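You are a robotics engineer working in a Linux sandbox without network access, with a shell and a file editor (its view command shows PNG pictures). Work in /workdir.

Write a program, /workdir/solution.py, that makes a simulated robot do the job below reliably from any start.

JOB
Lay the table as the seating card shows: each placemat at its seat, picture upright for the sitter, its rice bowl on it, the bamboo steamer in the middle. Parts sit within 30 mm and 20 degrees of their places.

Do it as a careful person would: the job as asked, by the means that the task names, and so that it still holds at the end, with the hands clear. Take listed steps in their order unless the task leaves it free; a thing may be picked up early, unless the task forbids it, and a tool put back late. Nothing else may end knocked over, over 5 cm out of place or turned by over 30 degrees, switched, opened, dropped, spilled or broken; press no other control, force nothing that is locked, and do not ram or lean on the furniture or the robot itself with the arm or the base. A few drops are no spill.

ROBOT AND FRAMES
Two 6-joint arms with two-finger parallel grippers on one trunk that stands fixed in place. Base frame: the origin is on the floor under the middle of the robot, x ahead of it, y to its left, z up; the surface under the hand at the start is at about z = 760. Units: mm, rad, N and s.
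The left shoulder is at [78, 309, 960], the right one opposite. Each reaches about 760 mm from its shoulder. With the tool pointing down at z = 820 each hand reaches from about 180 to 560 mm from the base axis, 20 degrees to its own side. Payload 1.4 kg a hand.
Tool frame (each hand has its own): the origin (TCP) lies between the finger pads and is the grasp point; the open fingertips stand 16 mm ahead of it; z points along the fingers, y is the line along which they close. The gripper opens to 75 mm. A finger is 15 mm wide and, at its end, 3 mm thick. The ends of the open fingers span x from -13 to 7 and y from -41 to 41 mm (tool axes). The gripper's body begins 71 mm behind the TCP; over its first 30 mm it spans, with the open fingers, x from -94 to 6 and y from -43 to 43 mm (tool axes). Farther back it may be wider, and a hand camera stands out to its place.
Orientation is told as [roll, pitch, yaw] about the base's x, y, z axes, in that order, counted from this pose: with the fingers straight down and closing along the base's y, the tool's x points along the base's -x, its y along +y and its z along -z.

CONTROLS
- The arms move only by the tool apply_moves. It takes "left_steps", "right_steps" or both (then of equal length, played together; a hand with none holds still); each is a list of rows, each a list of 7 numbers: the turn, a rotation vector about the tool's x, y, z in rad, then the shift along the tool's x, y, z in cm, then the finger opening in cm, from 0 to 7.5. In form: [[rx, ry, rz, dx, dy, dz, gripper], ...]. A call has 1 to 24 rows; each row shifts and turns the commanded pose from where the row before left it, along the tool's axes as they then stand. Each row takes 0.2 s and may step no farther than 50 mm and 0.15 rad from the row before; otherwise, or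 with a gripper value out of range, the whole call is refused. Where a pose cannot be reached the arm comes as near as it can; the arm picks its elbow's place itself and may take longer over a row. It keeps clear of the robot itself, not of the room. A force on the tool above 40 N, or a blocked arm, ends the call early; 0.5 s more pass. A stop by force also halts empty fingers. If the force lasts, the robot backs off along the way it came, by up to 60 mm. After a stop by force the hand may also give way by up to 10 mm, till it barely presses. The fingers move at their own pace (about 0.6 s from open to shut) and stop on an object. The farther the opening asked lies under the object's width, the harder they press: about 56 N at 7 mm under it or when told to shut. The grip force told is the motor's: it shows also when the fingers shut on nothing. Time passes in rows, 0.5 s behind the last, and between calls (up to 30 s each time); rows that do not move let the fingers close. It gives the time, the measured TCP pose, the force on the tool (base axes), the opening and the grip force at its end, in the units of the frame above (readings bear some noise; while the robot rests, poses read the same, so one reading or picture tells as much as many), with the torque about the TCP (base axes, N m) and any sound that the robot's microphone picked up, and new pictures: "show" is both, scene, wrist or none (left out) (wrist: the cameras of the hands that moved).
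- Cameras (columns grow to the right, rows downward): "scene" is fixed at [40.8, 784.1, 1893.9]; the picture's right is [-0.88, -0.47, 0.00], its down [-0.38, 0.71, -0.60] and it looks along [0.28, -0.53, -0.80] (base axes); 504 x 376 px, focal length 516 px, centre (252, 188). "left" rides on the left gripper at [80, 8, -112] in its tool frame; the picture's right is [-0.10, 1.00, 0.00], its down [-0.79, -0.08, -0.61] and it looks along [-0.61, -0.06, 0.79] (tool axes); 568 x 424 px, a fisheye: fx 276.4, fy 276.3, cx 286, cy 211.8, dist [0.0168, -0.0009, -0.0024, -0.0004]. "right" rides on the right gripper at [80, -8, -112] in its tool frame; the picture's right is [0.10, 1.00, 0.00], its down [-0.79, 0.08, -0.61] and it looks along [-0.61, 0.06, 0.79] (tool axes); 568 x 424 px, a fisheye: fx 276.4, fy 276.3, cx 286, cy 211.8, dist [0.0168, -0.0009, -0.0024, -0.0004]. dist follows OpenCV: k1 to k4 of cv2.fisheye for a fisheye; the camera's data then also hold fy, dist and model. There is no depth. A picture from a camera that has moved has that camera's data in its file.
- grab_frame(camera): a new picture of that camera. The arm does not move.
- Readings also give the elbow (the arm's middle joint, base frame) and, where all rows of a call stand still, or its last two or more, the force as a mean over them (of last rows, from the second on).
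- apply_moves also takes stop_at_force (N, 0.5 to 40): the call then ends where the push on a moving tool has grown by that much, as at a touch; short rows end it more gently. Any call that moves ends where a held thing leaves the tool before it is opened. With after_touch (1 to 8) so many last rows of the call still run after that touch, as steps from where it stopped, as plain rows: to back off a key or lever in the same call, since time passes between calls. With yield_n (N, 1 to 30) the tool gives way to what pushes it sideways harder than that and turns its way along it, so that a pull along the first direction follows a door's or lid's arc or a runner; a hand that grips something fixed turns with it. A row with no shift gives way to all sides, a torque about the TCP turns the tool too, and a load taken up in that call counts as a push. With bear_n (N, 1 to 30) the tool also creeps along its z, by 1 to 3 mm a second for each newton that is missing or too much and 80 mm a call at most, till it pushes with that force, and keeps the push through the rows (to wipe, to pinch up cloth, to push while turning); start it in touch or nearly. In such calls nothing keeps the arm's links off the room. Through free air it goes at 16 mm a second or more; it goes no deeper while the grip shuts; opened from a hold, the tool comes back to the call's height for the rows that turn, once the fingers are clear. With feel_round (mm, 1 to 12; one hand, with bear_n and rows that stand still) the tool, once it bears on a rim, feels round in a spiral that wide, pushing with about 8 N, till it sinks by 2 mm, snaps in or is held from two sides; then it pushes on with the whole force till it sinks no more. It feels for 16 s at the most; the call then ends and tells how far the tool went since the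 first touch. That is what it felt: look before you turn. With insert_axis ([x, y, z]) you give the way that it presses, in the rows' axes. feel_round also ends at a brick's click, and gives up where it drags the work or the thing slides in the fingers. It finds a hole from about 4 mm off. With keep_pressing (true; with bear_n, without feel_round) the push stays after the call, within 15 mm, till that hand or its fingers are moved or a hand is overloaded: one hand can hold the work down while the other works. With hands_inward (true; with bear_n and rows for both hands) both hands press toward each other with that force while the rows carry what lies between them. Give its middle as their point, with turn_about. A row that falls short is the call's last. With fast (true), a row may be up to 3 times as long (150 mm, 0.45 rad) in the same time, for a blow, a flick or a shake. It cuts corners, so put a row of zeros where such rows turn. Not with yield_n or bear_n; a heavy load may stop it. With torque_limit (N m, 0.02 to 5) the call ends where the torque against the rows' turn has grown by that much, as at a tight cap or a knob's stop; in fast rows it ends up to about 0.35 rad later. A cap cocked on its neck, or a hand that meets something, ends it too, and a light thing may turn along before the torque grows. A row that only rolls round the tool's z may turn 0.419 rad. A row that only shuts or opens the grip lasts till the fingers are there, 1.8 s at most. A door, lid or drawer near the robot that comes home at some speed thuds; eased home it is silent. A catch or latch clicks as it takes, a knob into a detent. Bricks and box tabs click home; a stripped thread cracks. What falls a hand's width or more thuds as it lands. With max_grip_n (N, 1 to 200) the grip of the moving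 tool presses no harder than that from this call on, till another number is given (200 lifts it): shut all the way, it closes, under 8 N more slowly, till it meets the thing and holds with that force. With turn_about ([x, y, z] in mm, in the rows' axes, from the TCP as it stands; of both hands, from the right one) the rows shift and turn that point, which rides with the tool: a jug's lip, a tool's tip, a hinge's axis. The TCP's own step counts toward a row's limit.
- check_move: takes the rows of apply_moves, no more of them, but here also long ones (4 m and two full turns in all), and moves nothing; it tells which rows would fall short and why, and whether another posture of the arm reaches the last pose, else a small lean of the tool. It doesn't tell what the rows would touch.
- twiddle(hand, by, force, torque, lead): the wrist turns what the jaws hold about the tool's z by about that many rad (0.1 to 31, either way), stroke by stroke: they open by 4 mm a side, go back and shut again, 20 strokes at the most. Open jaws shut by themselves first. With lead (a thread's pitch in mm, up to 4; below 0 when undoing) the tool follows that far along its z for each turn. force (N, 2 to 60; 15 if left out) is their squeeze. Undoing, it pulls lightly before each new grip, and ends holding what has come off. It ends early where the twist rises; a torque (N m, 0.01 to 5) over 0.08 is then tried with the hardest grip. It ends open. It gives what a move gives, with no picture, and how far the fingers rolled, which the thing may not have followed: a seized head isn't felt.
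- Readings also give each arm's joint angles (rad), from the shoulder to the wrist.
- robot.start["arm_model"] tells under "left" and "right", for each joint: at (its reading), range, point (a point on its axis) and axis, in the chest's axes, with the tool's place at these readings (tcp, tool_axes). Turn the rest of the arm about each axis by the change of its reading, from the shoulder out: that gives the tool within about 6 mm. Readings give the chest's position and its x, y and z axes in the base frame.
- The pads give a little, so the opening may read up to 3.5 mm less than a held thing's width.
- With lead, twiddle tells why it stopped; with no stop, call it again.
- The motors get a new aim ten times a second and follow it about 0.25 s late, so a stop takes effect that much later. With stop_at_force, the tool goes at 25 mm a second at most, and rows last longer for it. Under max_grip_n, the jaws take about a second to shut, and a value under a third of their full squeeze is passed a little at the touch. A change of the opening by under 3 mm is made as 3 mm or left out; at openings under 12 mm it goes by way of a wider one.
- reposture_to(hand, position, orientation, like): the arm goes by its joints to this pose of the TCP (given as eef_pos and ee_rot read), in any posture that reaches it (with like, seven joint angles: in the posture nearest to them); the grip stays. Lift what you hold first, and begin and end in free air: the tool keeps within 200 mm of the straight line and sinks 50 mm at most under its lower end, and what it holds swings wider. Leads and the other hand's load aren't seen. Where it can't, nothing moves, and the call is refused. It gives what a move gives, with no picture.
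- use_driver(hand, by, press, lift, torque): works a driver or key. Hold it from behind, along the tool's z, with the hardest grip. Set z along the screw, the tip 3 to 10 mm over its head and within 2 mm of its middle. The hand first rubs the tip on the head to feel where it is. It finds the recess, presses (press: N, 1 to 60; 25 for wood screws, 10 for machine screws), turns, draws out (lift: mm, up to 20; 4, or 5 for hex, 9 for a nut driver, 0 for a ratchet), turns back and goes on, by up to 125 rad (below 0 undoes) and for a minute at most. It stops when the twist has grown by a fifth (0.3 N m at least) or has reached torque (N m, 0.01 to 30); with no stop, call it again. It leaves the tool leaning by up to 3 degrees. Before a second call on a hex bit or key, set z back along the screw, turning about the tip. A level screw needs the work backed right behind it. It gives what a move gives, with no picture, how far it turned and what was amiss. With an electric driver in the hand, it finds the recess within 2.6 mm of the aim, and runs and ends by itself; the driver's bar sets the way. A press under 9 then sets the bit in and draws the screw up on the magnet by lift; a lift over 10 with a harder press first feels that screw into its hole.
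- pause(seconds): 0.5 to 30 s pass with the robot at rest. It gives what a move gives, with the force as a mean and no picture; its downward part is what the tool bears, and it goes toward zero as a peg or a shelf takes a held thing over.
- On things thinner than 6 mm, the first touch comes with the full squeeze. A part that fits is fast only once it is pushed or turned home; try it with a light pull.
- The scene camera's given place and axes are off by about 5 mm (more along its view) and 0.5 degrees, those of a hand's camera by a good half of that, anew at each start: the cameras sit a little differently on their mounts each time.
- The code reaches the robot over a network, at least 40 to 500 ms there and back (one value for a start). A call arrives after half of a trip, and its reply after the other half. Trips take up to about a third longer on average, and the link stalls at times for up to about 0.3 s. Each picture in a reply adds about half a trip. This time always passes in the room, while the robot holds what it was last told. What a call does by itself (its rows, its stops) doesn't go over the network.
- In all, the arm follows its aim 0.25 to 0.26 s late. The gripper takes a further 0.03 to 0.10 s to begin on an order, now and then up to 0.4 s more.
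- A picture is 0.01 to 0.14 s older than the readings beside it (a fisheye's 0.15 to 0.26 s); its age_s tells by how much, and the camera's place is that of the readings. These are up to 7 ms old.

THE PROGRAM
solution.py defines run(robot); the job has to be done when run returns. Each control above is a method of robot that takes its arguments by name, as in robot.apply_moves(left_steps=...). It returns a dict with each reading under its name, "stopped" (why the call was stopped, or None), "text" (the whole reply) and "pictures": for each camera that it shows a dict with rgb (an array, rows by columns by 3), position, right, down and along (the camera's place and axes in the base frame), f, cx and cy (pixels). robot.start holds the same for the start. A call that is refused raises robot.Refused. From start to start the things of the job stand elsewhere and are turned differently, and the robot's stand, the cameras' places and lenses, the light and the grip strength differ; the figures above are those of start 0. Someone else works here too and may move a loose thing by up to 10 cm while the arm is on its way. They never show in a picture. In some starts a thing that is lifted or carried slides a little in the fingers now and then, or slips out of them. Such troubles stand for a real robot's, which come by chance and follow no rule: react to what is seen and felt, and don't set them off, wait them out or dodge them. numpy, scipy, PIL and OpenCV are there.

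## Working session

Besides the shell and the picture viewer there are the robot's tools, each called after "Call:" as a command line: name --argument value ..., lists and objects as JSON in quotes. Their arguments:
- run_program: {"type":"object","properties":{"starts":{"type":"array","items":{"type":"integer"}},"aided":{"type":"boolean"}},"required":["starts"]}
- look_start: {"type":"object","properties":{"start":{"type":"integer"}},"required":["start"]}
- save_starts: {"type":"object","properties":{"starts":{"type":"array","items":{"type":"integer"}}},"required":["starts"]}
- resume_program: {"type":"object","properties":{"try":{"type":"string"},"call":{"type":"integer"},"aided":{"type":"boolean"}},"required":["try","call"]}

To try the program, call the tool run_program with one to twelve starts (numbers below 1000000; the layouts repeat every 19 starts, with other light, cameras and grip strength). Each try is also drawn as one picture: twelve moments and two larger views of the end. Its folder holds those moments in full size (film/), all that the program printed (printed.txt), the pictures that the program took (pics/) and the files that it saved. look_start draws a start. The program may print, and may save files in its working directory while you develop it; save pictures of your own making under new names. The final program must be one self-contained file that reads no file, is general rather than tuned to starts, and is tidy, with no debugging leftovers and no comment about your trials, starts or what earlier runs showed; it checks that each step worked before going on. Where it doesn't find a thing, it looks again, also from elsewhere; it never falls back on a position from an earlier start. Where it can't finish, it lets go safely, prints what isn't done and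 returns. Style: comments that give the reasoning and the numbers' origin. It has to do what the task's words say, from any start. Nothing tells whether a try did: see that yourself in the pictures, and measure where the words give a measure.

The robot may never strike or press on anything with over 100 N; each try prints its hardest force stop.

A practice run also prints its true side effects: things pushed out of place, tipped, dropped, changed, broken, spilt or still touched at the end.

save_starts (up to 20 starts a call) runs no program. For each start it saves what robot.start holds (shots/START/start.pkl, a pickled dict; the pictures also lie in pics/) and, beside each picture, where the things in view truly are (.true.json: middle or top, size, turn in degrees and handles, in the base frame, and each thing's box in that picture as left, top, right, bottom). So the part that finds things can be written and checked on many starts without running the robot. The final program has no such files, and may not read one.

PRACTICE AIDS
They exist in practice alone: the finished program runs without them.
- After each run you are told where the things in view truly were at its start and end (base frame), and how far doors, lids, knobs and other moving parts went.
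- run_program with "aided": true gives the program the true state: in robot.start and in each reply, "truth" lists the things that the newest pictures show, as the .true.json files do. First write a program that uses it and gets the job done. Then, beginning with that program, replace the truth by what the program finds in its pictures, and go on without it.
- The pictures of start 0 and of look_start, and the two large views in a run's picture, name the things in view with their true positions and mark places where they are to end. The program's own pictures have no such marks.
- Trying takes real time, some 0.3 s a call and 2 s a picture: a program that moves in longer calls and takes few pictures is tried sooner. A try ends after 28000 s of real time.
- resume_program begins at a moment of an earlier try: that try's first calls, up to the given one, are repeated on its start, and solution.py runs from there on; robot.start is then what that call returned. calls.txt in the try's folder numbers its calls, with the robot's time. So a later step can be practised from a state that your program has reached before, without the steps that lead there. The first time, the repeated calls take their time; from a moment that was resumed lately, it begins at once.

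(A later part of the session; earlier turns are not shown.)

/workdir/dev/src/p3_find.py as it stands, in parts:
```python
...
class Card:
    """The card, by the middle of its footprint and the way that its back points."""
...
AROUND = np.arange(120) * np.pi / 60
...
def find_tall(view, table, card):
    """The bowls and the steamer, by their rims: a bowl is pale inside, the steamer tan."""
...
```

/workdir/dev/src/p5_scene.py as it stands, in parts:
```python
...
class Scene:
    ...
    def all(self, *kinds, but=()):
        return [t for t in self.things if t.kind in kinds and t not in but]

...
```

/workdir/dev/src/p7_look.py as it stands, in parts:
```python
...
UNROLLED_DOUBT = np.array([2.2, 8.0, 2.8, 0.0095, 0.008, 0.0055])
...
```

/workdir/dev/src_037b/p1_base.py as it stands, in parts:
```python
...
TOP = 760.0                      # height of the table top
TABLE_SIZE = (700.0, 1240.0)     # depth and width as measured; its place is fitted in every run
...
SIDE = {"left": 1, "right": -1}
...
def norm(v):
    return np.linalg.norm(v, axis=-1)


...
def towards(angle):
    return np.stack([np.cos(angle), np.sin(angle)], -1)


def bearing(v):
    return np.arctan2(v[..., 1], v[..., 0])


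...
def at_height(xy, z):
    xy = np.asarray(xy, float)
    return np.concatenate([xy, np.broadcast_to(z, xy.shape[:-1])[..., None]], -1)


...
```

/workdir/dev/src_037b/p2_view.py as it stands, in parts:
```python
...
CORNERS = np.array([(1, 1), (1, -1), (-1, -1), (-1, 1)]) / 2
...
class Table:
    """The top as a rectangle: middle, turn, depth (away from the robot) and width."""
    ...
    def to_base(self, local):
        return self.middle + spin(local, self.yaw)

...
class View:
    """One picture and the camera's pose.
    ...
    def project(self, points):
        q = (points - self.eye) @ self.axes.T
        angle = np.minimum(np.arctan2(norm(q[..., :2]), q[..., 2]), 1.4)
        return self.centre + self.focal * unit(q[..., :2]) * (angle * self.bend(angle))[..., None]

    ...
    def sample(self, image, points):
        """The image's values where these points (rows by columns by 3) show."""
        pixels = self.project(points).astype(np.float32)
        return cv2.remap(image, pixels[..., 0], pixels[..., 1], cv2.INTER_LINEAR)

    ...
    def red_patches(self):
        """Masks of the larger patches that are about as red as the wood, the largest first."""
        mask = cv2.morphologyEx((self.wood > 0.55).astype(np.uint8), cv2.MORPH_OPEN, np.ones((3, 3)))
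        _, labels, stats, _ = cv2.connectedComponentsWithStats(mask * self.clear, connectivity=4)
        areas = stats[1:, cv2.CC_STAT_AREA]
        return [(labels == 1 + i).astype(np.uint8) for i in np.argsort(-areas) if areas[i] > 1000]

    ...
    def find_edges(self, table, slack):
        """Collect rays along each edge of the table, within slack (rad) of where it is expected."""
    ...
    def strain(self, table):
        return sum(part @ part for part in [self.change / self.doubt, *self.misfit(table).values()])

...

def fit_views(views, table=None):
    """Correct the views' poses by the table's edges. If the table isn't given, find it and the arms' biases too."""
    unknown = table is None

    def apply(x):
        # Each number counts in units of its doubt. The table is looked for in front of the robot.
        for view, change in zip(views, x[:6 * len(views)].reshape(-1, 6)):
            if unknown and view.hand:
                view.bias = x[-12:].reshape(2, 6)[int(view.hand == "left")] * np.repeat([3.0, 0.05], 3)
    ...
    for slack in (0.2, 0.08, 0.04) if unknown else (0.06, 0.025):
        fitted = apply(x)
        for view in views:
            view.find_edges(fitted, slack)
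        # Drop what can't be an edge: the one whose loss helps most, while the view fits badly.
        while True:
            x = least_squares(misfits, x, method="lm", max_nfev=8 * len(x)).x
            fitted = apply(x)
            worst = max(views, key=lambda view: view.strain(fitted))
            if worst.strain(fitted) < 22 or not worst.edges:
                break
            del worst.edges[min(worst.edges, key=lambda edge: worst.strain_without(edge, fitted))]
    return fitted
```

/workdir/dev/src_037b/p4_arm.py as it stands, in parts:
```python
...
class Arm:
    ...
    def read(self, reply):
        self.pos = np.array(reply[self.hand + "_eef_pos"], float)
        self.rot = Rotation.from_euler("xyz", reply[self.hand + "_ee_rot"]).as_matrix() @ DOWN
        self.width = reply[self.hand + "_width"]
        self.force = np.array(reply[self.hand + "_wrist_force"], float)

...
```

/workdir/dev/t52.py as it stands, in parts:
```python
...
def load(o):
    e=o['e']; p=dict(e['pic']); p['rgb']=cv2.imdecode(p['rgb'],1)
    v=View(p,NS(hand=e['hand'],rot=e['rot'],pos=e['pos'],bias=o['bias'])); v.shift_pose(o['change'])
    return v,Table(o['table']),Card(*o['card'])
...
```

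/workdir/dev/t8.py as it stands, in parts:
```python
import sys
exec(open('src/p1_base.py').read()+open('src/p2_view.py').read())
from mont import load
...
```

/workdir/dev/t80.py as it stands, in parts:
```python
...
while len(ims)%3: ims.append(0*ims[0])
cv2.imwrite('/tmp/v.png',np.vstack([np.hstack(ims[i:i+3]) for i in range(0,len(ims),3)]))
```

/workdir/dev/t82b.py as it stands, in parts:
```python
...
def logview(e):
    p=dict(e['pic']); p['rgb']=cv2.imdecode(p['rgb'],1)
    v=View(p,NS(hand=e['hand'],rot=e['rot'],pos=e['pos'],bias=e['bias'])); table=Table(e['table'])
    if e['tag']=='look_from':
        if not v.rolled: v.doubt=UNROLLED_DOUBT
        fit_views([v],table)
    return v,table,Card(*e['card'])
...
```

```bash
cd /workdir/dev; cat > t90.py <<'E'
exec(open('t85.py').read().split("if __name__=='__main__':\n  for run,ids")[0])
run=sys.argv[1]
L=pickle.load(open(f'../runs/{run}/log.pkl','rb'))
print([ (t['name'],np.round(t['centre'][:2]).tolist()) for t in L[5]['truth']])
for i,e in enumerate(L):
    if e['table'] is None or e['tag'] not in('look_from',): continue
    v,table,card=logview(e)
    out=[]
    for t in find_tall(v,table,card):
        if t.tints: out.append(f"{t.xy.round().astype(int)}{t.tints[0]}d{t.doubt:.0f}")
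    if out: print(i,e['hand'][0],*out)
E
python3 t90.py 041_start74 | cut -c1-220 | head -70; grep -E "^(STEP|MAP|END|SEARCH)" ../runs/041_start74/dbg.txt | cut -c1-150 | grep -E "bowl|MAP|END|SEARCH"
```

```text
[('cat placemat', [531.0, -143.0]), ('rice bowl', [248.0, 173.0]), ('rabbit placemat', [528.0, 48.0]), ('rice bowl', [269.0, 324.0]), ('pink bear placemat', [536.0, 51.0]), ('rice bowl', [418.0, 259.0]), ('brown bear pla
MAP steamer[ 538 -437] bowl[ 278 -264] bowl[264 319] bowl[244 167] bowl[419 260] rabbit[531  51]a-36 bowl[ 245 -540] brown[499 -71]a-117/3 dog[ 548 -1
STEP 1 c33 t67 park a bowl l bowl[415 257] to [313. 461.]  
STEP 26 c418 t684 set a bowl in its place r bowl[ 246 -541] to [ 679. -328.]  
STEP 27 c438 t728 set a bowl in its place l bowl[244 165] to [644. 226.]  
STEP 28 c457 t764 hand a bowl over l bowl[316 447] to [263.  -3.]  
STEP 29 c474 t797 set a bowl in its place r bowl[265   2] to [ 538. -557.]  
STEP 30 c496 t842 set a bowl in its place l bowl[267 320] to [474. 424.]  
STEP 31 c515 t871 set a bowl in its place r bowl[ 278 -266] to [280. -82.]  
END steamer[501 -65] bowl[278 -76] bowl[471 414] bowl[645 222] bowl[ 533 -560] rabbit[474 420]a-3 bowl[ 670 -331] brown[ 680 -328]a-0 dog[ 537 -558]a-Traceback (most recent call last):
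  File "/workdir/dev/t90.py", line 9, in <module>
    for t in find_tall(v,table,card):
             ~~~~~~~~~^^^^^^^^^^^^^^
  File "<string>", line 529, in find_tall
NameError: name 'top' is not defined. Did you mean: 'TOP'?
```

```bash
cd /workdir/dev; cat > rv.py <<'E'
import sys,glob,pickle,json
from types import SimpleNamespace as NS
def DBG(*a): pass
exec(''.join(open(f).read() for f in sorted(glob.glob('/workdir/dev/src/p*.py'))))
np.set_printoptions(precision=2,suppress=True,linewidth=220)
def load(run): return pickle.load(open(f'/workdir/runs/{run}/log.pkl','rb'))
def rawpic(run,e):
    for f in sorted(glob.glob(f'/workdir/runs/{run}/pics/*_{e["hand"]}.json')):
        j=json.load(open(f))
        if norm(np.array(j['position'])-e['pic']['position'])<0.06: return cv2.imread(f[:-5]+'.png')[...,::-1]
def mkview(e,rgb=None,bias=None):
    p=dict(e['pic']); p['rgb']=cv2.imdecode(p['rgb'],1) if rgb is None else rgb
    return View(p,NS(hand=e['hand'],rot=e['rot'],pos=e['pos'],bias=e['bias'] if bias is None else bias))
def logview(e,rgb=None):
    v=mkview(e,rgb); table=Table(e['table'])
    if e['tag']=='look_from':
        if not v.rolled: v.doubt=UNROLLED_DOUBT
        fit_views([v],table)
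    return v,table,Card(*e['card'])
E
cat > t90.py <<'E'
from rv import *
run=sys.argv[1]; L=load(run)
for i,e in enumerate(L[:int(sys.argv[2])]):
    if e['table'] is None or e['tag'] not in('look_from',): continue
    v,table,card=logview(e)
    out=[]
    for t in find_tall(v,table,card):
        if t.tints: out.append(f"{t.xy.round().astype(int)}{t.tints[0]}d{t.doubt:.0f}")
    if out: print(i,e['hand'][0],*out)
E
python3 t90.py 041_start74 200 | cut -c1-220 | head -70; python3 -c "
from rv import *
L=load('041_start74')
for i in (0,1,2,3,4,5): print(i,L[i]['tag'],[ (t['name'][:6],np.round(t['centre'][:2]).tolist()) for t in L[i]['truth'] if 'mat' not in t['name']])"
```

```text
16 l [ 279 -281][0.5  0.24 0.25]d6 [ 248 -567][0.55 0.28 0.17]d18
17 l [247 157][0.5  0.28 0.22]d15
20 l [248 161][0.51 0.27 0.22]d15
23 l [243 160][0.49 0.29 0.22]d12 [261 313][0.49 0.37 0.13]d13
36 r [ 275 -269][0.46 0.25 0.28]d17 [ 244 -543][0.43 0.33 0.23]d35
38 r [268 328][0.36 0.42 0.2 ]d10 [249 175][0.43 0.3  0.26]d8 [318 458][0.38 0.33 0.29]d15
41 r [264 326][0.4  0.4  0.19]d9 [244 176][0.43 0.3  0.26]d4
49 r [264 326][0.39 0.41 0.2 ]d11 [244 175][0.43 0.3  0.26]d5 [313 451][0.39 0.32 0.29]d16
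64 r [264 328][0.37 0.4  0.19]d12 [244 175][0.44 0.3  0.26]d6 [312 456][0.38 0.33 0.29]d17
66 r [245 174][0.42 0.31 0.27]d10
67 r [247 172][0.46 0.29 0.24]d17
70 r [ 674 -331][0.47 0.3  0.23]d3
73 l [ 674 -338][0.5  0.28 0.22]d21
74 l [641 225][0.43 0.29 0.27]d10
78 r [ 675 -329][0.48 0.29 0.22]d6
82 r [ 537 -560][0.45 0.27 0.27]d9
84 r [ 675 -326][0.51 0.29 0.19]d11
85 r [ 535 -561][0.45 0.27 0.28]d11
87 r [ 675 -328][0.5 0.3 0.2]d7 [470 428][0.36 0.43 0.2 ]d16
88 r [ 675 -327][0.51 0.29 0.19]d15
90 r [ 675 -328][0.51 0.29 0.19]d7 [471 429][0.38 0.42 0.2 ]d16
91 r [ 674 -330][0.51 0.29 0.19]d7 [473 427][0.37 0.42 0.21]d16
92 r [ 674 -332][0.47 0.3  0.24]d3 [ 534 -562][0.43 0.28 0.29]d3 [648 227][0.4  0.31 0.28]d23
93 r [ 674 -329][0.49 0.29 0.21]d6
94 l [ 674 -338][0.5  0.28 0.22]d21
95 l [650 223][0.43 0.29 0.27]d9
0 survey_table [('rice b', [248.0, 173.0]), ('rice b', [269.0, 324.0]), ('rice b', [418.0, 259.0]), ('rice b', [244.0, -537.0]), ('rice b', [278.0, -263.0]), ('bamboo', [536.0, -434.0])]
1 survey_table [('rice b', [248.0, 173.0]), ('rice b', [269.0, 324.0]), ('rice b', [418.0, 259.0]), ('rice b', [244.0, -537.0]), ('rice b', [278.0, -263.0]), ('bamboo', [536.0, -434.0]), ('seatin', [769.0, 2.0])]
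2 survey_table [('rice b', [248.0, 173.0]), ('rice b', [269.0, 324.0]), ('rice b', [418.0, 259.0]), ('rice b', [244.0, -537.0]), ('rice b', [278.0, -263.0]), ('bamboo', [536.0, -434.0])]
3 survey_table [('rice b', [248.0, 173.0]), ('rice b', [269.0, 324.0]), ('rice b', [418.0, 259.0]), ('rice b', [244.0, -537.0]), ('rice b', [278.0, -263.0]), ('bamboo', [536.0, -434.0]), ('seatin', [769.0, 2.0])]
4 survey [('rice b', [248.0, 173.0]), ('rice b', [269.0, 324.0]), ('rice b', [418.0, 259.0]), ('rice b', [244.0, -537.0]), ('rice b', [278.0, -263.0]), ('bamboo', [536.0, -434.0]), ('seatin', [769.0, 2.0])]
5 last_look [('rice b', [248.0, 173.0]), ('rice b', [269.0, 324.0]), ('rice b', [418.0, 259.0]), ('rice b', [244.0, -537.0]), ('rice b', [278.0, -263.0]), ('bamboo', [536.0, -434.0])]
```

```bash
cd /workdir/dev; cat > t91.py <<'E'
from rv import *
run=sys.argv[1]; L=load(run); tiles=[]
for i in map(int,sys.argv[2:]):
    e=L[i]; raw=rawpic(run,e); v,table,card=logview(e,raw)
    for t in find_tall(v,table,card):
        if t.kind!='bowl' or not t.tints: continue
        near=bearing(v.eye[:2]-t.xy)+np.linspace(-.5,.5,11)
        wall=at_height(t.xy+(57-5)*towards(near),TOP+58-17); px=v.project(wall); c=v.project(at_height(t.xy,TOP+40))
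        im=cv2.warpAffine(v.rgb.astype(np.uint8),np.array([[3,0,130-3*c[0]],[0,3,130-3*c[1]]],float),(260,260),flags=cv2.INTER_CUBIC)
        for p in px[::2]: cv2.circle(im,tuple((3*(p-c)+130).round().astype(int)),1,(255,255,0),-1)
        cv2.putText(im,f"{i} {t.xy.round()} {'raw' if raw is not None else ''}",(2,12),0,.4,(255,255,255)); cv2.putText(im,f"{t.tints[0]}",(2,254),0,.4,(255,255,255)); tiles.append(im)
while len(tiles)%5: tiles.append(tiles[0]*0)
cv2.imwrite('/tmp/v.png',np.vstack([np.hstack(tiles[i:i+5]) for i in range(0,len(tiles),5)])[...,::-1])
E
python3 t91.py 041_start74 16 17 23 36 38 82 92 90
```

```text
(no output)
```

View /tmp/v.png

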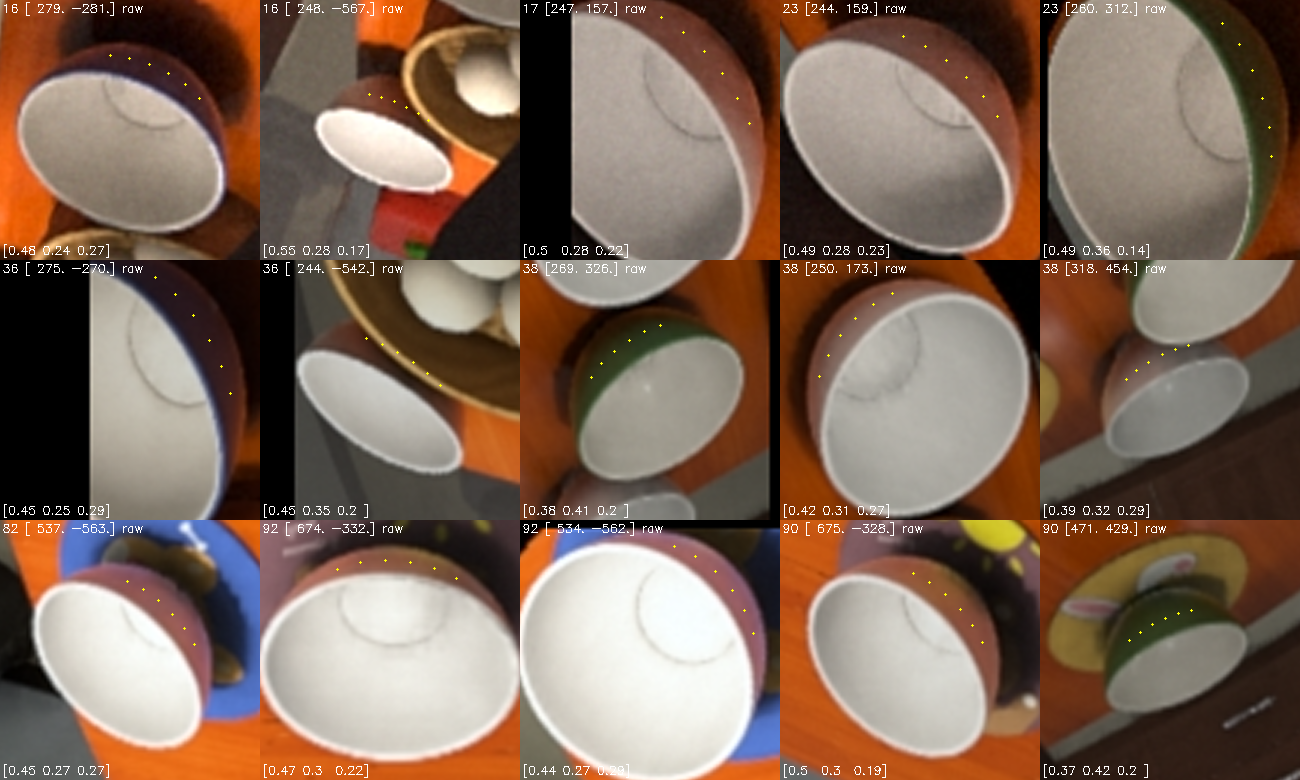

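```bash
cd /workdir/dev; cat > t92.py <<'E'
from rv import *
out=[]
for run in sys.argv[2:]:
    L=load(run); known=None; seats=None
    for i,e in enumerate(L[:110]):
        seats=e.get('seats') or seats
        bowls=[np.array(t['centre'][:2]) for t in e['truth'] or [] if 'bowl' in t['name']]
        if len(bowls)==5: known=bowls
        if known is None or e['tag'] not in ('look_from','survey_table') : continue
        if e['table'] is None: continue
        v,table,card=logview(e)
        mats=[np.array(t['centre'][:2]) for t in e['truth'] if 'mat' in t['name']]
        for t in find_tall(v,table,card):
            if not t.tints: continue
            d=norm(np.array(known)-t.xy)
            if d.min()>40 or not any(norm(b-known[d.argmin()])<5 for b in bowls): continue
            near=bearing(v.eye[:2]-t.xy)+np.linspace(-.5,.5,11)
            walls={h:np.median(v.sample(v.rgb,at_height(t.xy+(57-r)*towards(near),TOP+58-h)[None])[0],0) for h,r in ((17,5),(11,3),(7,1.5))}
            inside=np.median(v.sample(v.rgb,at_height(t.xy+30*towards(AROUND),TOP+58)[None])[0],0)
            wood=np.median(v.rgb[(v.wood>.8)&(v.clear>0)],0)
            out.append(dict(run=run,i=i,id=d.argmin(),tint=t.tints[0],walls=walls,inside=inside,wood=wood,doubt=t.doubt,matgap=min([norm(m-t.xy) for m in mats]+[999]),
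                slant=(norm(v.eye[:2]-t.xy)-57)/(v.eye[2]-TOP-58),far=norm(v.eye[:2]-t.xy),seats=[s[2] for s in sorted(seats,key=lambda s:s[0][1])] if seats else None))
pickle.dump(out,open(sys.argv[1],'wb'))
E
R=$(cd ../runs; ls -d 041_* 038_* 037_* | grep -v -E "041_start73|041_start57|041_start62"); A=$(echo "$R" | awk 'NR%2'); B=$(echo "$R" | awk 'NR%2==0'); export OMP_NUM_THREADS=1 OPENBLAS_NUM_THREADS=1; time (python3 t92.py /tmp/T0.pkl $A & python3 t92.py /tmp/T1.pkl $B; wait)
```

```text
Still running in the background as job /tmp/bash_jobs.1000/9dd08f5d874f (pid 12724).
```

```bash
cd /workdir/dev; export OMP_NUM_THREADS=1; head -12 ../runs/041_start73/dbg.txt | sed 's/ERR.*//' | cut -c1-260; ls ../runs/041_start73/pics | head -24; python3 - <<'E'
import cv2,glob,numpy as np
fs=sorted(glob.glob('/workdir/runs/041_start73/pics/*.png'))[:12]
t=[]
for f in fs:
    im=cv2.resize(cv2.imread(f),(426,318)); cv2.putText(im,f.split('/')[-1],(4,14),0,.5,(0,255,255)); t.append(im)
cv2.imwrite('/tmp/v.png',np.vstack([np.hstack(t[i:i+3]) for i in range(0,12,3)]))
E
```

```text
table [527. -19.] 3.167530853328306 [ 699. 1240.] [[0, 2, 3], [1, 3], [2], [0, 3], [0, 1], [0], []]
card view right 470 [] None False
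card [ -11.  497. -241.   -0.  -10. -498.  143.  278.  144. -278.] [-27.   0.] [ 6.  5. 10.  9.  9.]
card view left 470 [0, 1] (array([732., -81.]), np.float64(7.679581908513465)) False
card view right 530 [] None False
card [ -12.  498. -241.   -0.  -10. -498.  143.  278.  144. -280.] [-27.   0.] [ 6.  6. 12. 10. 10.]
card view left 530 [0, 1] (array([731., -80.]), np.float64(7.629432730889001)) True
MAP bowl[257 391] rabbit[435  70]a-27/2 bowl[ 253 -195] bowl[462 330] bowl[ 363 -542] mat[485 -65]/1 mat[ 439 -112] steamer[ 551 -316] bowl[ 410 -506] dog[483  -8] mat[504 181] bias [-3. -0. -2. -2. -3. -2.] [ 3.  2. -2. -8. -6.  0.]
STEP 0 c21 t50 park a bowl l bowl[462 330] to [312. 250.]  
  hover [('bowl', array([461., 341.]), 4)] [-1. 11.]
  grasp [-2. -2. -3.] width 10.3
  carried [10.  2.  9.] sag 6.399999999999977 width 8.7
000_left.json
000_left.png
000_right.json
000_right.png
000_scene.json
000_scene.png
003_left.json
003_left.png
006_left.json
006_left.png
010_right.json
010_right.png
013_right.json
013_right.png
016_right.json
016_right.png
020_left.json
020_left.png
024_right.json
024_right.png
028_left.json
028_left.png
031_left.json
031_left.png
```

View /tmp/v.png

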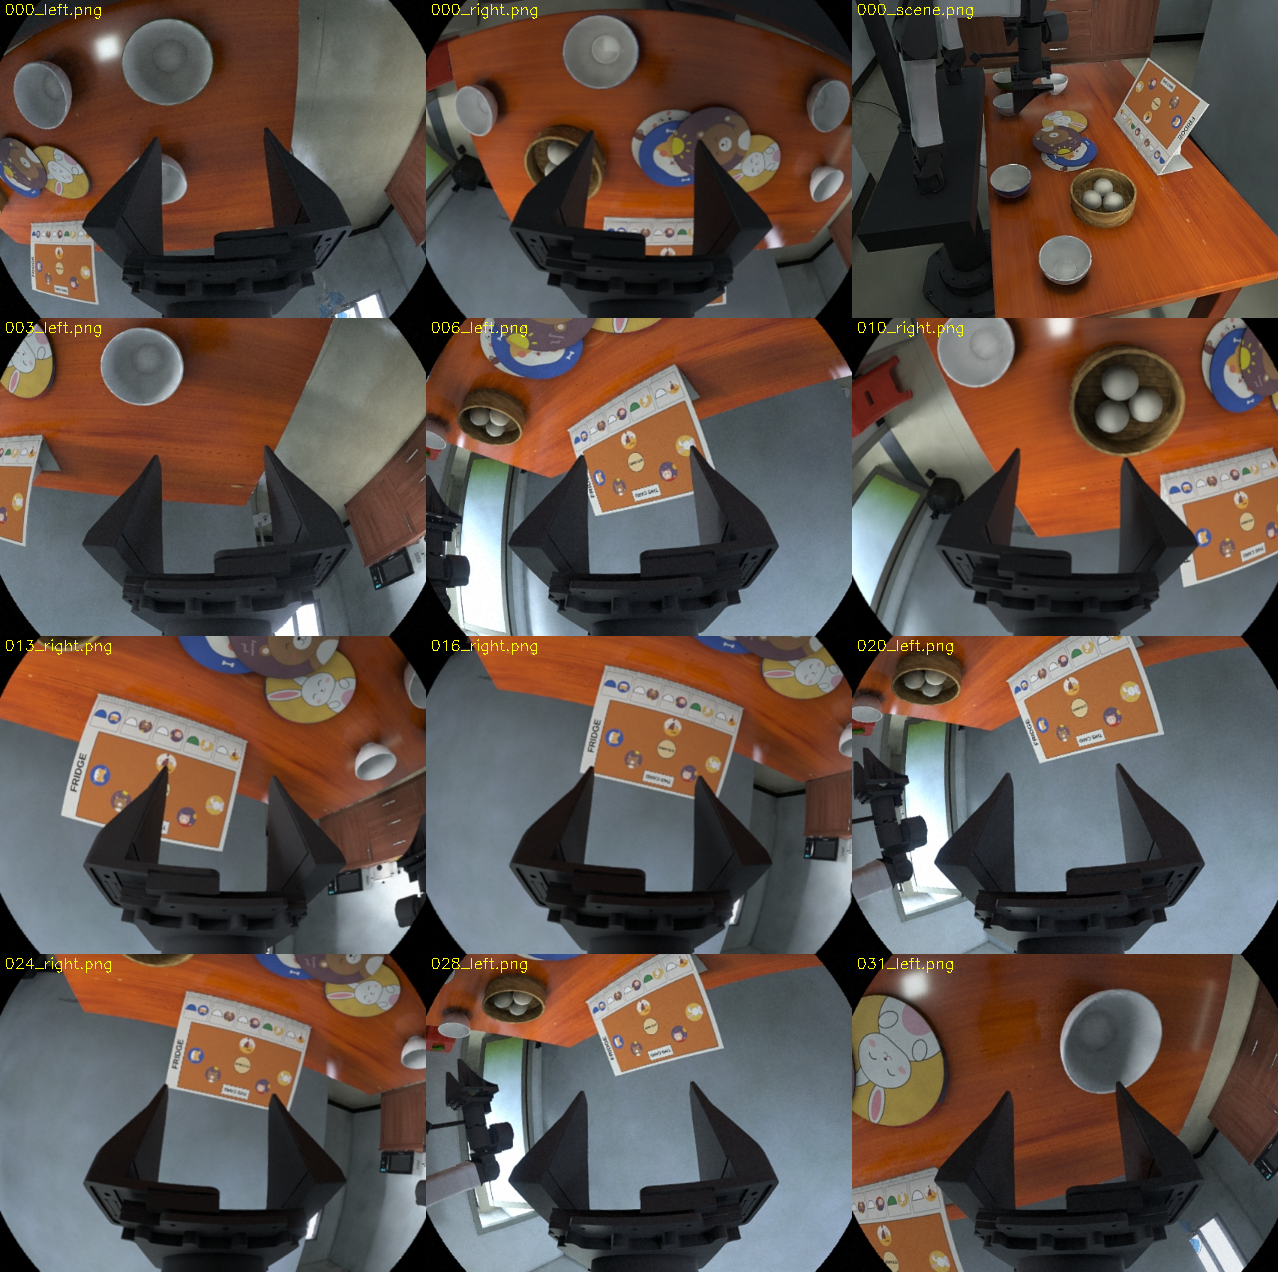

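```bash
cd /workdir/dev; export OMP_NUM_THREADS=1; cat >> rv.py <<'E'
def survey_views(run,L=None):
    L=L or load(run); out=[]
    def pic(n):
        j=json.load(open(f'/workdir/runs/{run}/pics/000_{n}.json')); j['rgb']=cv2.imread(f'/workdir/runs/{run}/pics/000_{n}.png')[...,::-1]; return j
    out.append(View(pic('scene')))
    for hand in SIDE:
        e=next(e for e in L if e['hand']==hand); p=e['pic']; A=np.array([p['right'],p['down'],p['along']]); j=pic(hand); B=np.array([j['right'],j['down'],j['along']])
        rot=B.T@A@e['rot']; pos=np.array(j['position'])+B.T@A@(e['pos']-p['position'])
        out.append(View(j,NS(hand=hand,rot=rot,pos=pos,bias=np.zeros(6))))
    for e in L:
        if e['tag']=='survey_table': out.append(mkview(e,rawpic(run,e),np.zeros(6)))
    return out
E
cat > t93.py <<'E'
from rv import *
import rv
vs=survey_views(sys.argv[1])
src=open('src/p2_view.py').read(); src=src[src.index('def fit_views'):]
src=src.replace("            worst = max(","            print(slack,fitted.values,[(list(v.edges),round(v.strain(fitted))) for v in views],[np.degrees(v.bias[3:]) for v in views[1:3]])\n            worst = max(")
exec(src)
fit_views(vs)
for v in vs: print([p.sum() for p in v.red_patches()])
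E
python3 t93.py 041_start73; ls /tmp/T?.pkl
```

```text
0.2 [ 537.52    6.53    0.03  685.91 1242.28] [([0, 2, 3], 46), ([1, 3], 12), ([0, 1, 2, 3], 180), ([0, 3], 7), ([0, 1], 1), ([0, 1], 212), ([0, 2, 3], 786)] [array([-1.91, -3.59, -0.58]), array([-2.75,  3.84, -1.82])]
0.2 [ 519.19   -1.77    0.04  693.54 1234.52] [([0, 2, 3], 22), ([1, 3], 6), ([0, 1, 2, 3], 161), ([0, 3], 2), ([0, 1], 1), ([0, 1], 104), ([0, 2], 77)] [array([-1.71, -3.3 , -0.84]), array([-6.4 ,  2.86, -2.32])]
0.2 [ 516.5    -2.73    0.04  695.47 1232.68] [([0, 2, 3], 19), ([1, 3], 5), ([0, 1, 2], 147), ([0, 3], 1), ([0, 1], 1), ([0, 1], 100), ([0, 2], 74)] [array([-1.73, -3.24, -1.02]), array([-6.54,  3.24, -2.42])]
0.2 [ 518.07    1.95    0.04  695.27 1231.  ] [([0, 2, 3], 18), ([1, 3], 7), ([1, 2], 97), ([0, 3], 3), ([0, 1], 0), ([0, 1], 63), ([0, 2], 55)] [array([-1.88, -3.23, -1.13]), array([-7.57,  1.88, -2.52])]
0.2 [ 519.48    0.95    0.05  697.5  1232.09] [([0, 2, 3], 8), ([1, 3], 5), ([2], 46), ([0, 3], 2), ([0, 1], 0), ([0, 1], 46), ([0, 2], 58)] [array([-2.03, -3.16, -1.76]), array([-10.99,   0.06,  -3.46])]
0.2 [ 525.01    3.64    0.05  698.73 1231.5 ] [([0, 2, 3], 9), ([1, 3], 5), ([2], 23), ([0, 3], 3), ([0, 1], 1), ([0, 1], 50), ([2], 20)] [array([-2.1 , -3.3 , -1.62]), array([-12.84,  -2.26,  -1.9 ])]
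0.2 [ 530.28  -17.62    0.05  698.04 1239.76] [([0, 2, 3], 7), ([1, 3], 1), ([2], 12), ([0, 3], 0), ([0, 1], 5), ([0], 20), ([2], 30)] [array([-1.55, -3.53, -1.38]), array([-12.66,  -4.32,  -1.14])]
0.2 [ 527.5   -17.52    0.06  698.06 1239.73] [([0, 2, 3], 5), ([1, 3], 1), ([2], 6), ([0, 3], 0), ([0, 1], 4), ([0], 6), ([], 0)] [array([-1.62, -3.41, -1.72]), array([-8.05, -5.8 ,  0.17])]
0.08 [ 527.73  -12.87    0.05  698.97 1237.64] [([0, 2, 3], 7), ([1, 3], 1), ([2], 7), ([0, 3], 0), ([0, 1], 4), ([0, 1], 18), ([], 0)] [array([-1.73, -3.4 , -1.69]), array([-7.62, -5.52,  0.35])]
0.04 [ 527.03  -18.51    0.06  698.69 1239.71] [([0, 2, 3], 6), ([1, 3], 1), ([2], 6), ([0, 3], 0), ([0, 1], 5), ([0], 6), ([], 0)] [array([-1.6 , -3.38, -1.7 ]), array([-8.07, -5.72,  0.2 ])]
[np.uint64(57945), np.uint64(6740), np.uint64(3408)]
[np.uint64(67308), np.uint64(4503), np.uint64(3924)]
[np.uint64(83751), np.uint64(1199)]
[np.uint64(67272), np.uint64(9642), np.uint64(2619)]
[np.uint64(51027), np.uint64(9745)]
[np.uint64(54513), np.uint64(8823), np.uint64(4441)]
[np.uint64(67018), np.uint64(7450), np.uint64(5314)]
/tmp/T0.pkl
/tmp/T1.pkl
```

```bash
cd /workdir/dev; export OMP_NUM_THREADS=1; cat > t94.py <<'E'
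from rv import *
vs=survey_views(sys.argv[1]); T=Table([535,0,0,*TABLE_SIZE]); tiles=[]
for v in vs:
    v.find_edges(T,0.2); im=v.rgb.astype(np.uint8).copy()
    c=at_height(T.to_base(CORNERS*T.size),TOP)
    for a,b in zip(c,np.roll(c,-1,0)):
        for p in v.project(np.linspace(a,b,80)): cv2.circle(im,tuple(p.round().astype(int)),1,(255,255,255),-1)
    for k,r in v.edges.items():
        px=v.project(v.eye+100*r@v.axes).round().astype(int)
        for p in px: cv2.circle(im,tuple(p),5,(0,255,0),-1); cv2.putText(im,str(k),tuple(p+6),0,.8,(0,255,255),2)
    tiles.append(cv2.resize(im,(426,318)))
while len(tiles)%3: tiles.append(tiles[0]*0)
cv2.imwrite('/tmp/v.png',np.vstack([np.hstack(tiles[i:i+3]) for i in range(0,len(tiles),3)])[...,::-1])
E
python3 t94.py 041_start73
python3 - <<'E'
import pickle,numpy as np
np.set_printoptions(precision=3,suppress=True,linewidth=200)
D=pickle.load(open('/tmp/T0.pkl','rb'))+pickle.load(open('/tmp/T1.pkl','rb')); print(len(D))
import cv2
im=np.full((700,1400,3),255,np.uint8); col={0:(0,0,0),2:(0,0,0),3:(0,0,0),1:(0,160,0),4:(255,0,0)}
for d in D:
    w=d['walls'][17]+1; t=w/w.sum(); wood=d['wood']/d['wood'].sum(); ins=d['inside']/d['inside'].sum(); n=np.cross(ins,wood); n/=np.linalg.norm(n)
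    c=col[d['id']] if d['matgap']>120 else tuple(int(150+x*.4) for x in col[d['id']])
    cv2.circle(im,(int((t[0]-.15)*1400),int(350-(t@n)*2000)),2,c,-1)
    cv2.circle(im,(700+int(w[1]/d['wood'][0]*900),int(350-(t@n)*2000)),2,c,-1)
cv2.imwrite('/tmp/w.png',im)
E
```

```text
1365<stdin>:7: RuntimeWarning: invalid value encountered in divide
Traceback (most recent call last):
  File "<stdin>", line 9, in <module>
ValueError: cannot convert float NaN to integer
```

View /tmp/v.png

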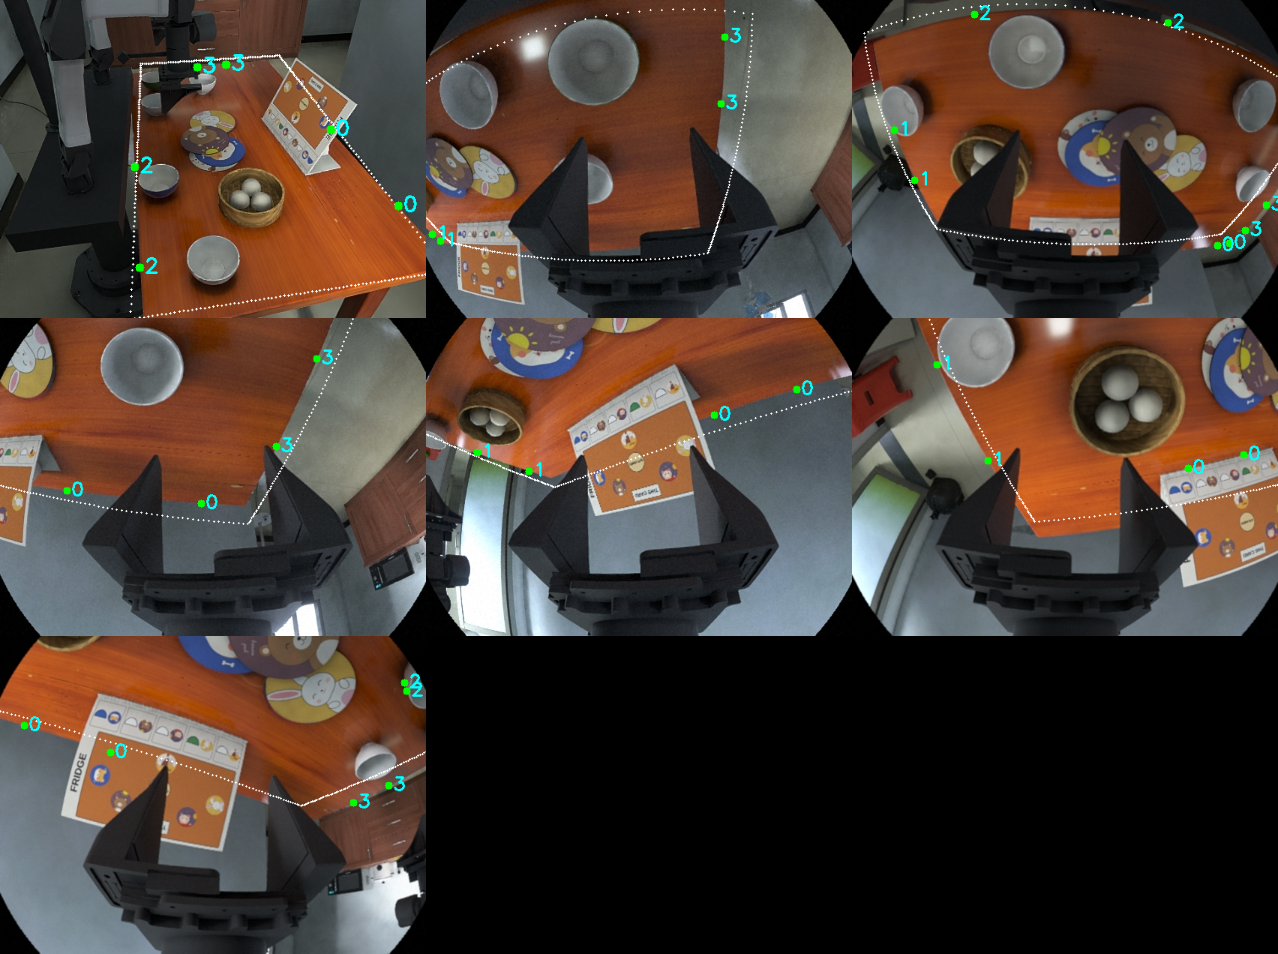

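View /tmp/w.png

```text
The path /tmp/w.png does not exist. Please provide a valid path.
```

```bash
cd /workdir/dev; export OMP_NUM_THREADS=1 OPENBLAS_NUM_THREADS=1; cp -r src src_041; cat ed.py; python3 - <<'E'
import pickle,numpy as np
np.set_printoptions(precision=3,suppress=True,linewidth=200)
D=pickle.load(open('/tmp/T0.pkl','rb'))+pickle.load(open('/tmp/T1.pkl','rb')); print(len(D))
import cv2
im=np.full((700,1400,3),255,np.uint8); col={0:(0,0,0),2:(0,0,0),3:(0,0,0),1:(0,160,0),4:(255,0,0)}
for d in D:
    w=d['walls'][17]+1; t=w/w.sum(); wood=d['wood']/d['wood'].sum(); ins=(d['inside']+1)/(d['inside']+1).sum(); n=np.cross(ins,wood); n/=np.linalg.norm(n)
    if not np.isfinite(n).all(): continue
    c=col[d['id']] if d['matgap']>120 else tuple(int(170+x*.3) for x in col[d['id']])
    cv2.circle(im,(int((t[0]-.15)*1400),int(350-(t@n)*1500)),2,c,-1)
    cv2.circle(im,(700+int(w[1]/d['wood'][0]*900),int(350-(t@n)*1500)),2,c,-1)
cv2.imwrite('/tmp/w.png',im)
E
```

```text
def sub(f,a,b,n=1):
    p='/workdir/dev/src/'+f if not f.startswith('/') else f
    import glob
    p=glob.glob(p+'*')[0]; s=open(p).read()
    assert s.count(a)==n,(f,s.count(a),a)
    open(p,'w').write(s.replace(a,b))
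1365
```

View /tmp/w.png

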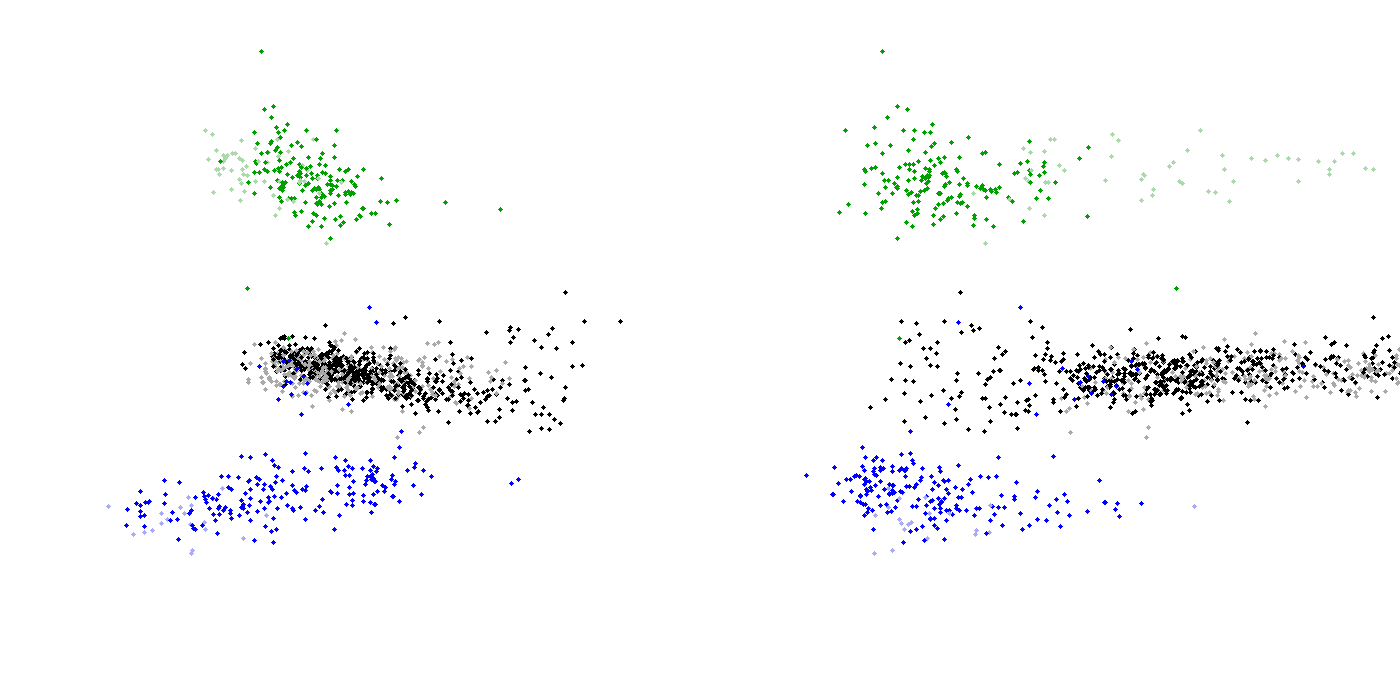

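```bash
cd /workdir/dev; export OMP_NUM_THREADS=1 OPENBLAS_NUM_THREADS=1; python3 - <<'E'
import pickle,numpy as np
np.set_printoptions(precision=3,suppress=True,linewidth=200)
D=pickle.load(open('/tmp/T0.pkl','rb'))+pickle.load(open('/tmp/T1.pkl','rb'))
D=[d for d in D if np.isfinite(d['wood']).all()]
W=np.array([d['wood']/d['wood'].sum() for d in D]); print('wood',W.mean(0),W.std(0))
for wood in ((.64,.25,.11),(.6,.25,.15),(.6,.23,.17)):
  n=np.cross(np.ones(3),wood); n/=np.linalg.norm(n); print(wood,n)
  for h in (17,11,7):
    s=np.array([d['walls'][h]@n/(d['walls'][h].sum()+1) for d in D]); i=np.array([d['id'] for d in D])
    print(h,'white',np.percentile(s[np.isin(i,(0,2,3))],[.5,5,50,95,99.5]),'blue',np.percentile(s[i==4],[5,50,85,95,99]),'green',np.percentile(s[i==1],[1,5,50,95]))
  print('seats',np.mean([np.array(d['seats'])@n for d in D if d['seats']],0))
n=np.cross(np.ones(3),(.6,.25,.15)); n/=np.linalg.norm(n)
for d in D:
    s=d['tint']@n
    if d['id']==4 and s>-.05 or d['id']==1 and s<.05: print(d['run'],d['i'],d['id'],'%.3f slant %.1f far %.0f doubt %.0f'%(s,d['slant'],d['far'],d['doubt']),d['walls'][17].round(),d['inside'].round())
E
```

```text
wood [0.628 0.277 0.095] [0.024 0.006 0.025]
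(0.64, 0.25, 0.11) [-0.208  0.788 -0.58 ]
17 white [-0.029 -0.019 -0.004  0.015  0.041] blue [-0.12  -0.086 -0.061 -0.005  0.011] green [0.081 0.107 0.133 0.161]
11 white [-0.027 -0.017 -0.003  0.012  0.026] blue [-0.115 -0.089 -0.069 -0.055 -0.041] green [0.095 0.105 0.128 0.153]
7 white [-0.024 -0.015 -0.001  0.014  0.023] blue [-0.111 -0.087 -0.063 -0.046 -0.019] green [0.082 0.094 0.119 0.147]
seats [-0.094  0.004  0.004  0.004  0.135]
(0.6, 0.25, 0.15) [-0.173  0.777 -0.605]
17 white [-0.026 -0.016  0.     0.021  0.051] blue [-0.124 -0.085 -0.059 -0.004  0.012] green [0.085 0.11  0.136 0.163]
11 white [-0.022 -0.014  0.001  0.017  0.031] blue [-0.12  -0.09  -0.067 -0.054 -0.039] green [0.097 0.107 0.13  0.157]
7 white [-0.02  -0.012  0.002  0.017  0.028] blue [-0.115 -0.089 -0.064 -0.046 -0.016] green [0.084 0.095 0.12  0.149]
seats [-0.102  0.005  0.005  0.005  0.133]
(0.6, 0.23, 0.17) [-0.105  0.754 -0.649]
17 white [-0.021 -0.011  0.008  0.037  0.072] blue [-0.134 -0.082 -0.051 -0.002  0.015] green [0.092 0.115 0.142 0.168]
11 white [-0.018 -0.01   0.007  0.028  0.046] blue [-0.13  -0.092 -0.063 -0.049 -0.034] green [0.099 0.11  0.133 0.158]
7 white [-0.016 -0.008  0.007  0.026  0.04 ] blue [-0.121 -0.092 -0.064 -0.044 -0.01 ] green [0.084 0.096 0.123 0.153]
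seats [-0.117  0.006  0.006  0.006  0.128]
037_start49 49 1 0.025 slant 1.8 far 554 doubt 14 [36. 35. 30.] [125. 124. 113.]
038_start58 31 4 -0.044 slant 1.3 far 400 doubt 10 [51. 31. 35.] [185. 167. 146.]
038_start67 71 4 0.030 slant 1.9 far 575 doubt 16 [67. 56. 39.] [149. 140. 127.]
038_start67 73 4 0.038 slant 1.4 far 443 doubt 11 [58. 46. 33.] [142. 136. 122.]
041_start74 16 4 -0.046 slant 1.1 far 350 doubt 6 [65. 30. 31.] [161. 145. 128.]
037_start56 14 4 -0.028 slant 0.8 far 285 doubt 10 [68. 32. 30.] [221. 213. 188.]
038_start68 88 4 -0.009 slant 1.5 far 377 doubt 23 [127. 126. 127.] [167. 156. 144.]
041_start75 33 4 -0.014 slant 1.7 far 515 doubt 13 [59. 34. 38.] [168. 154. 139.]
041_start75 42 4 -0.004 slant 1.6 far 492 doubt 12 [63. 58. 58.] [157. 147. 129.]
041_start75 47 4 -0.001 slant 1.6 far 496 doubt 12 [61. 54. 51.] [152. 144. 127.]
041_start75 52 4 -0.026 slant 1.6 far 485 doubt 16 [50. 32. 32.] [165. 157. 140.]
041_start75 56 4 0.010 slant 1.6 far 497 doubt 12 [71. 66. 62.] [161. 150. 133.]
041_start75 62 4 -0.008 slant 1.6 far 499 doubt 12 [72. 64. 65.] [170. 162. 143.]
041_start75 66 4 -0.003 slant 1.6 far 501 doubt 12 [59. 53. 52.] [157. 147. 129.]
041_start75 71 4 -0.004 slant 1.6 far 501 doubt 12 [70. 64. 61.] [162. 152. 137.]
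041_start75 75 4 -0.005 slant 1.6 far 499 doubt 12 [59. 54. 56.] [157. 151. 132.]
041_start75 80 4 0.002 slant 1.6 far 506 doubt 12 [44. 33. 33.] [152. 142. 125.]
041_start75 84 4 0.010 slant 1.6 far 505 doubt 12 [62. 59. 54.] [154. 146. 129.]
041_start75 89 4 -0.020 slant 1.6 far 498 doubt 12 [55. 46. 49.] [149. 143. 125.]
041_start75 93 4 -0.003 slant 1.6 far 496 doubt 12 [61. 56. 55.] [152. 144. 127.]
041_start75 99 4 -0.012 slant 1.6 far 497 doubt 12 [55. 48. 46.] [160. 151. 134.]
041_start75 103 4 -0.013 slant 1.6 far 497 doubt 12 [70. 60. 60.] [165. 158. 140.]
041_start75 108 4 -0.001 slant 1.6 far 497 doubt 12 [57. 51. 48.] [160. 150. 134.]
```

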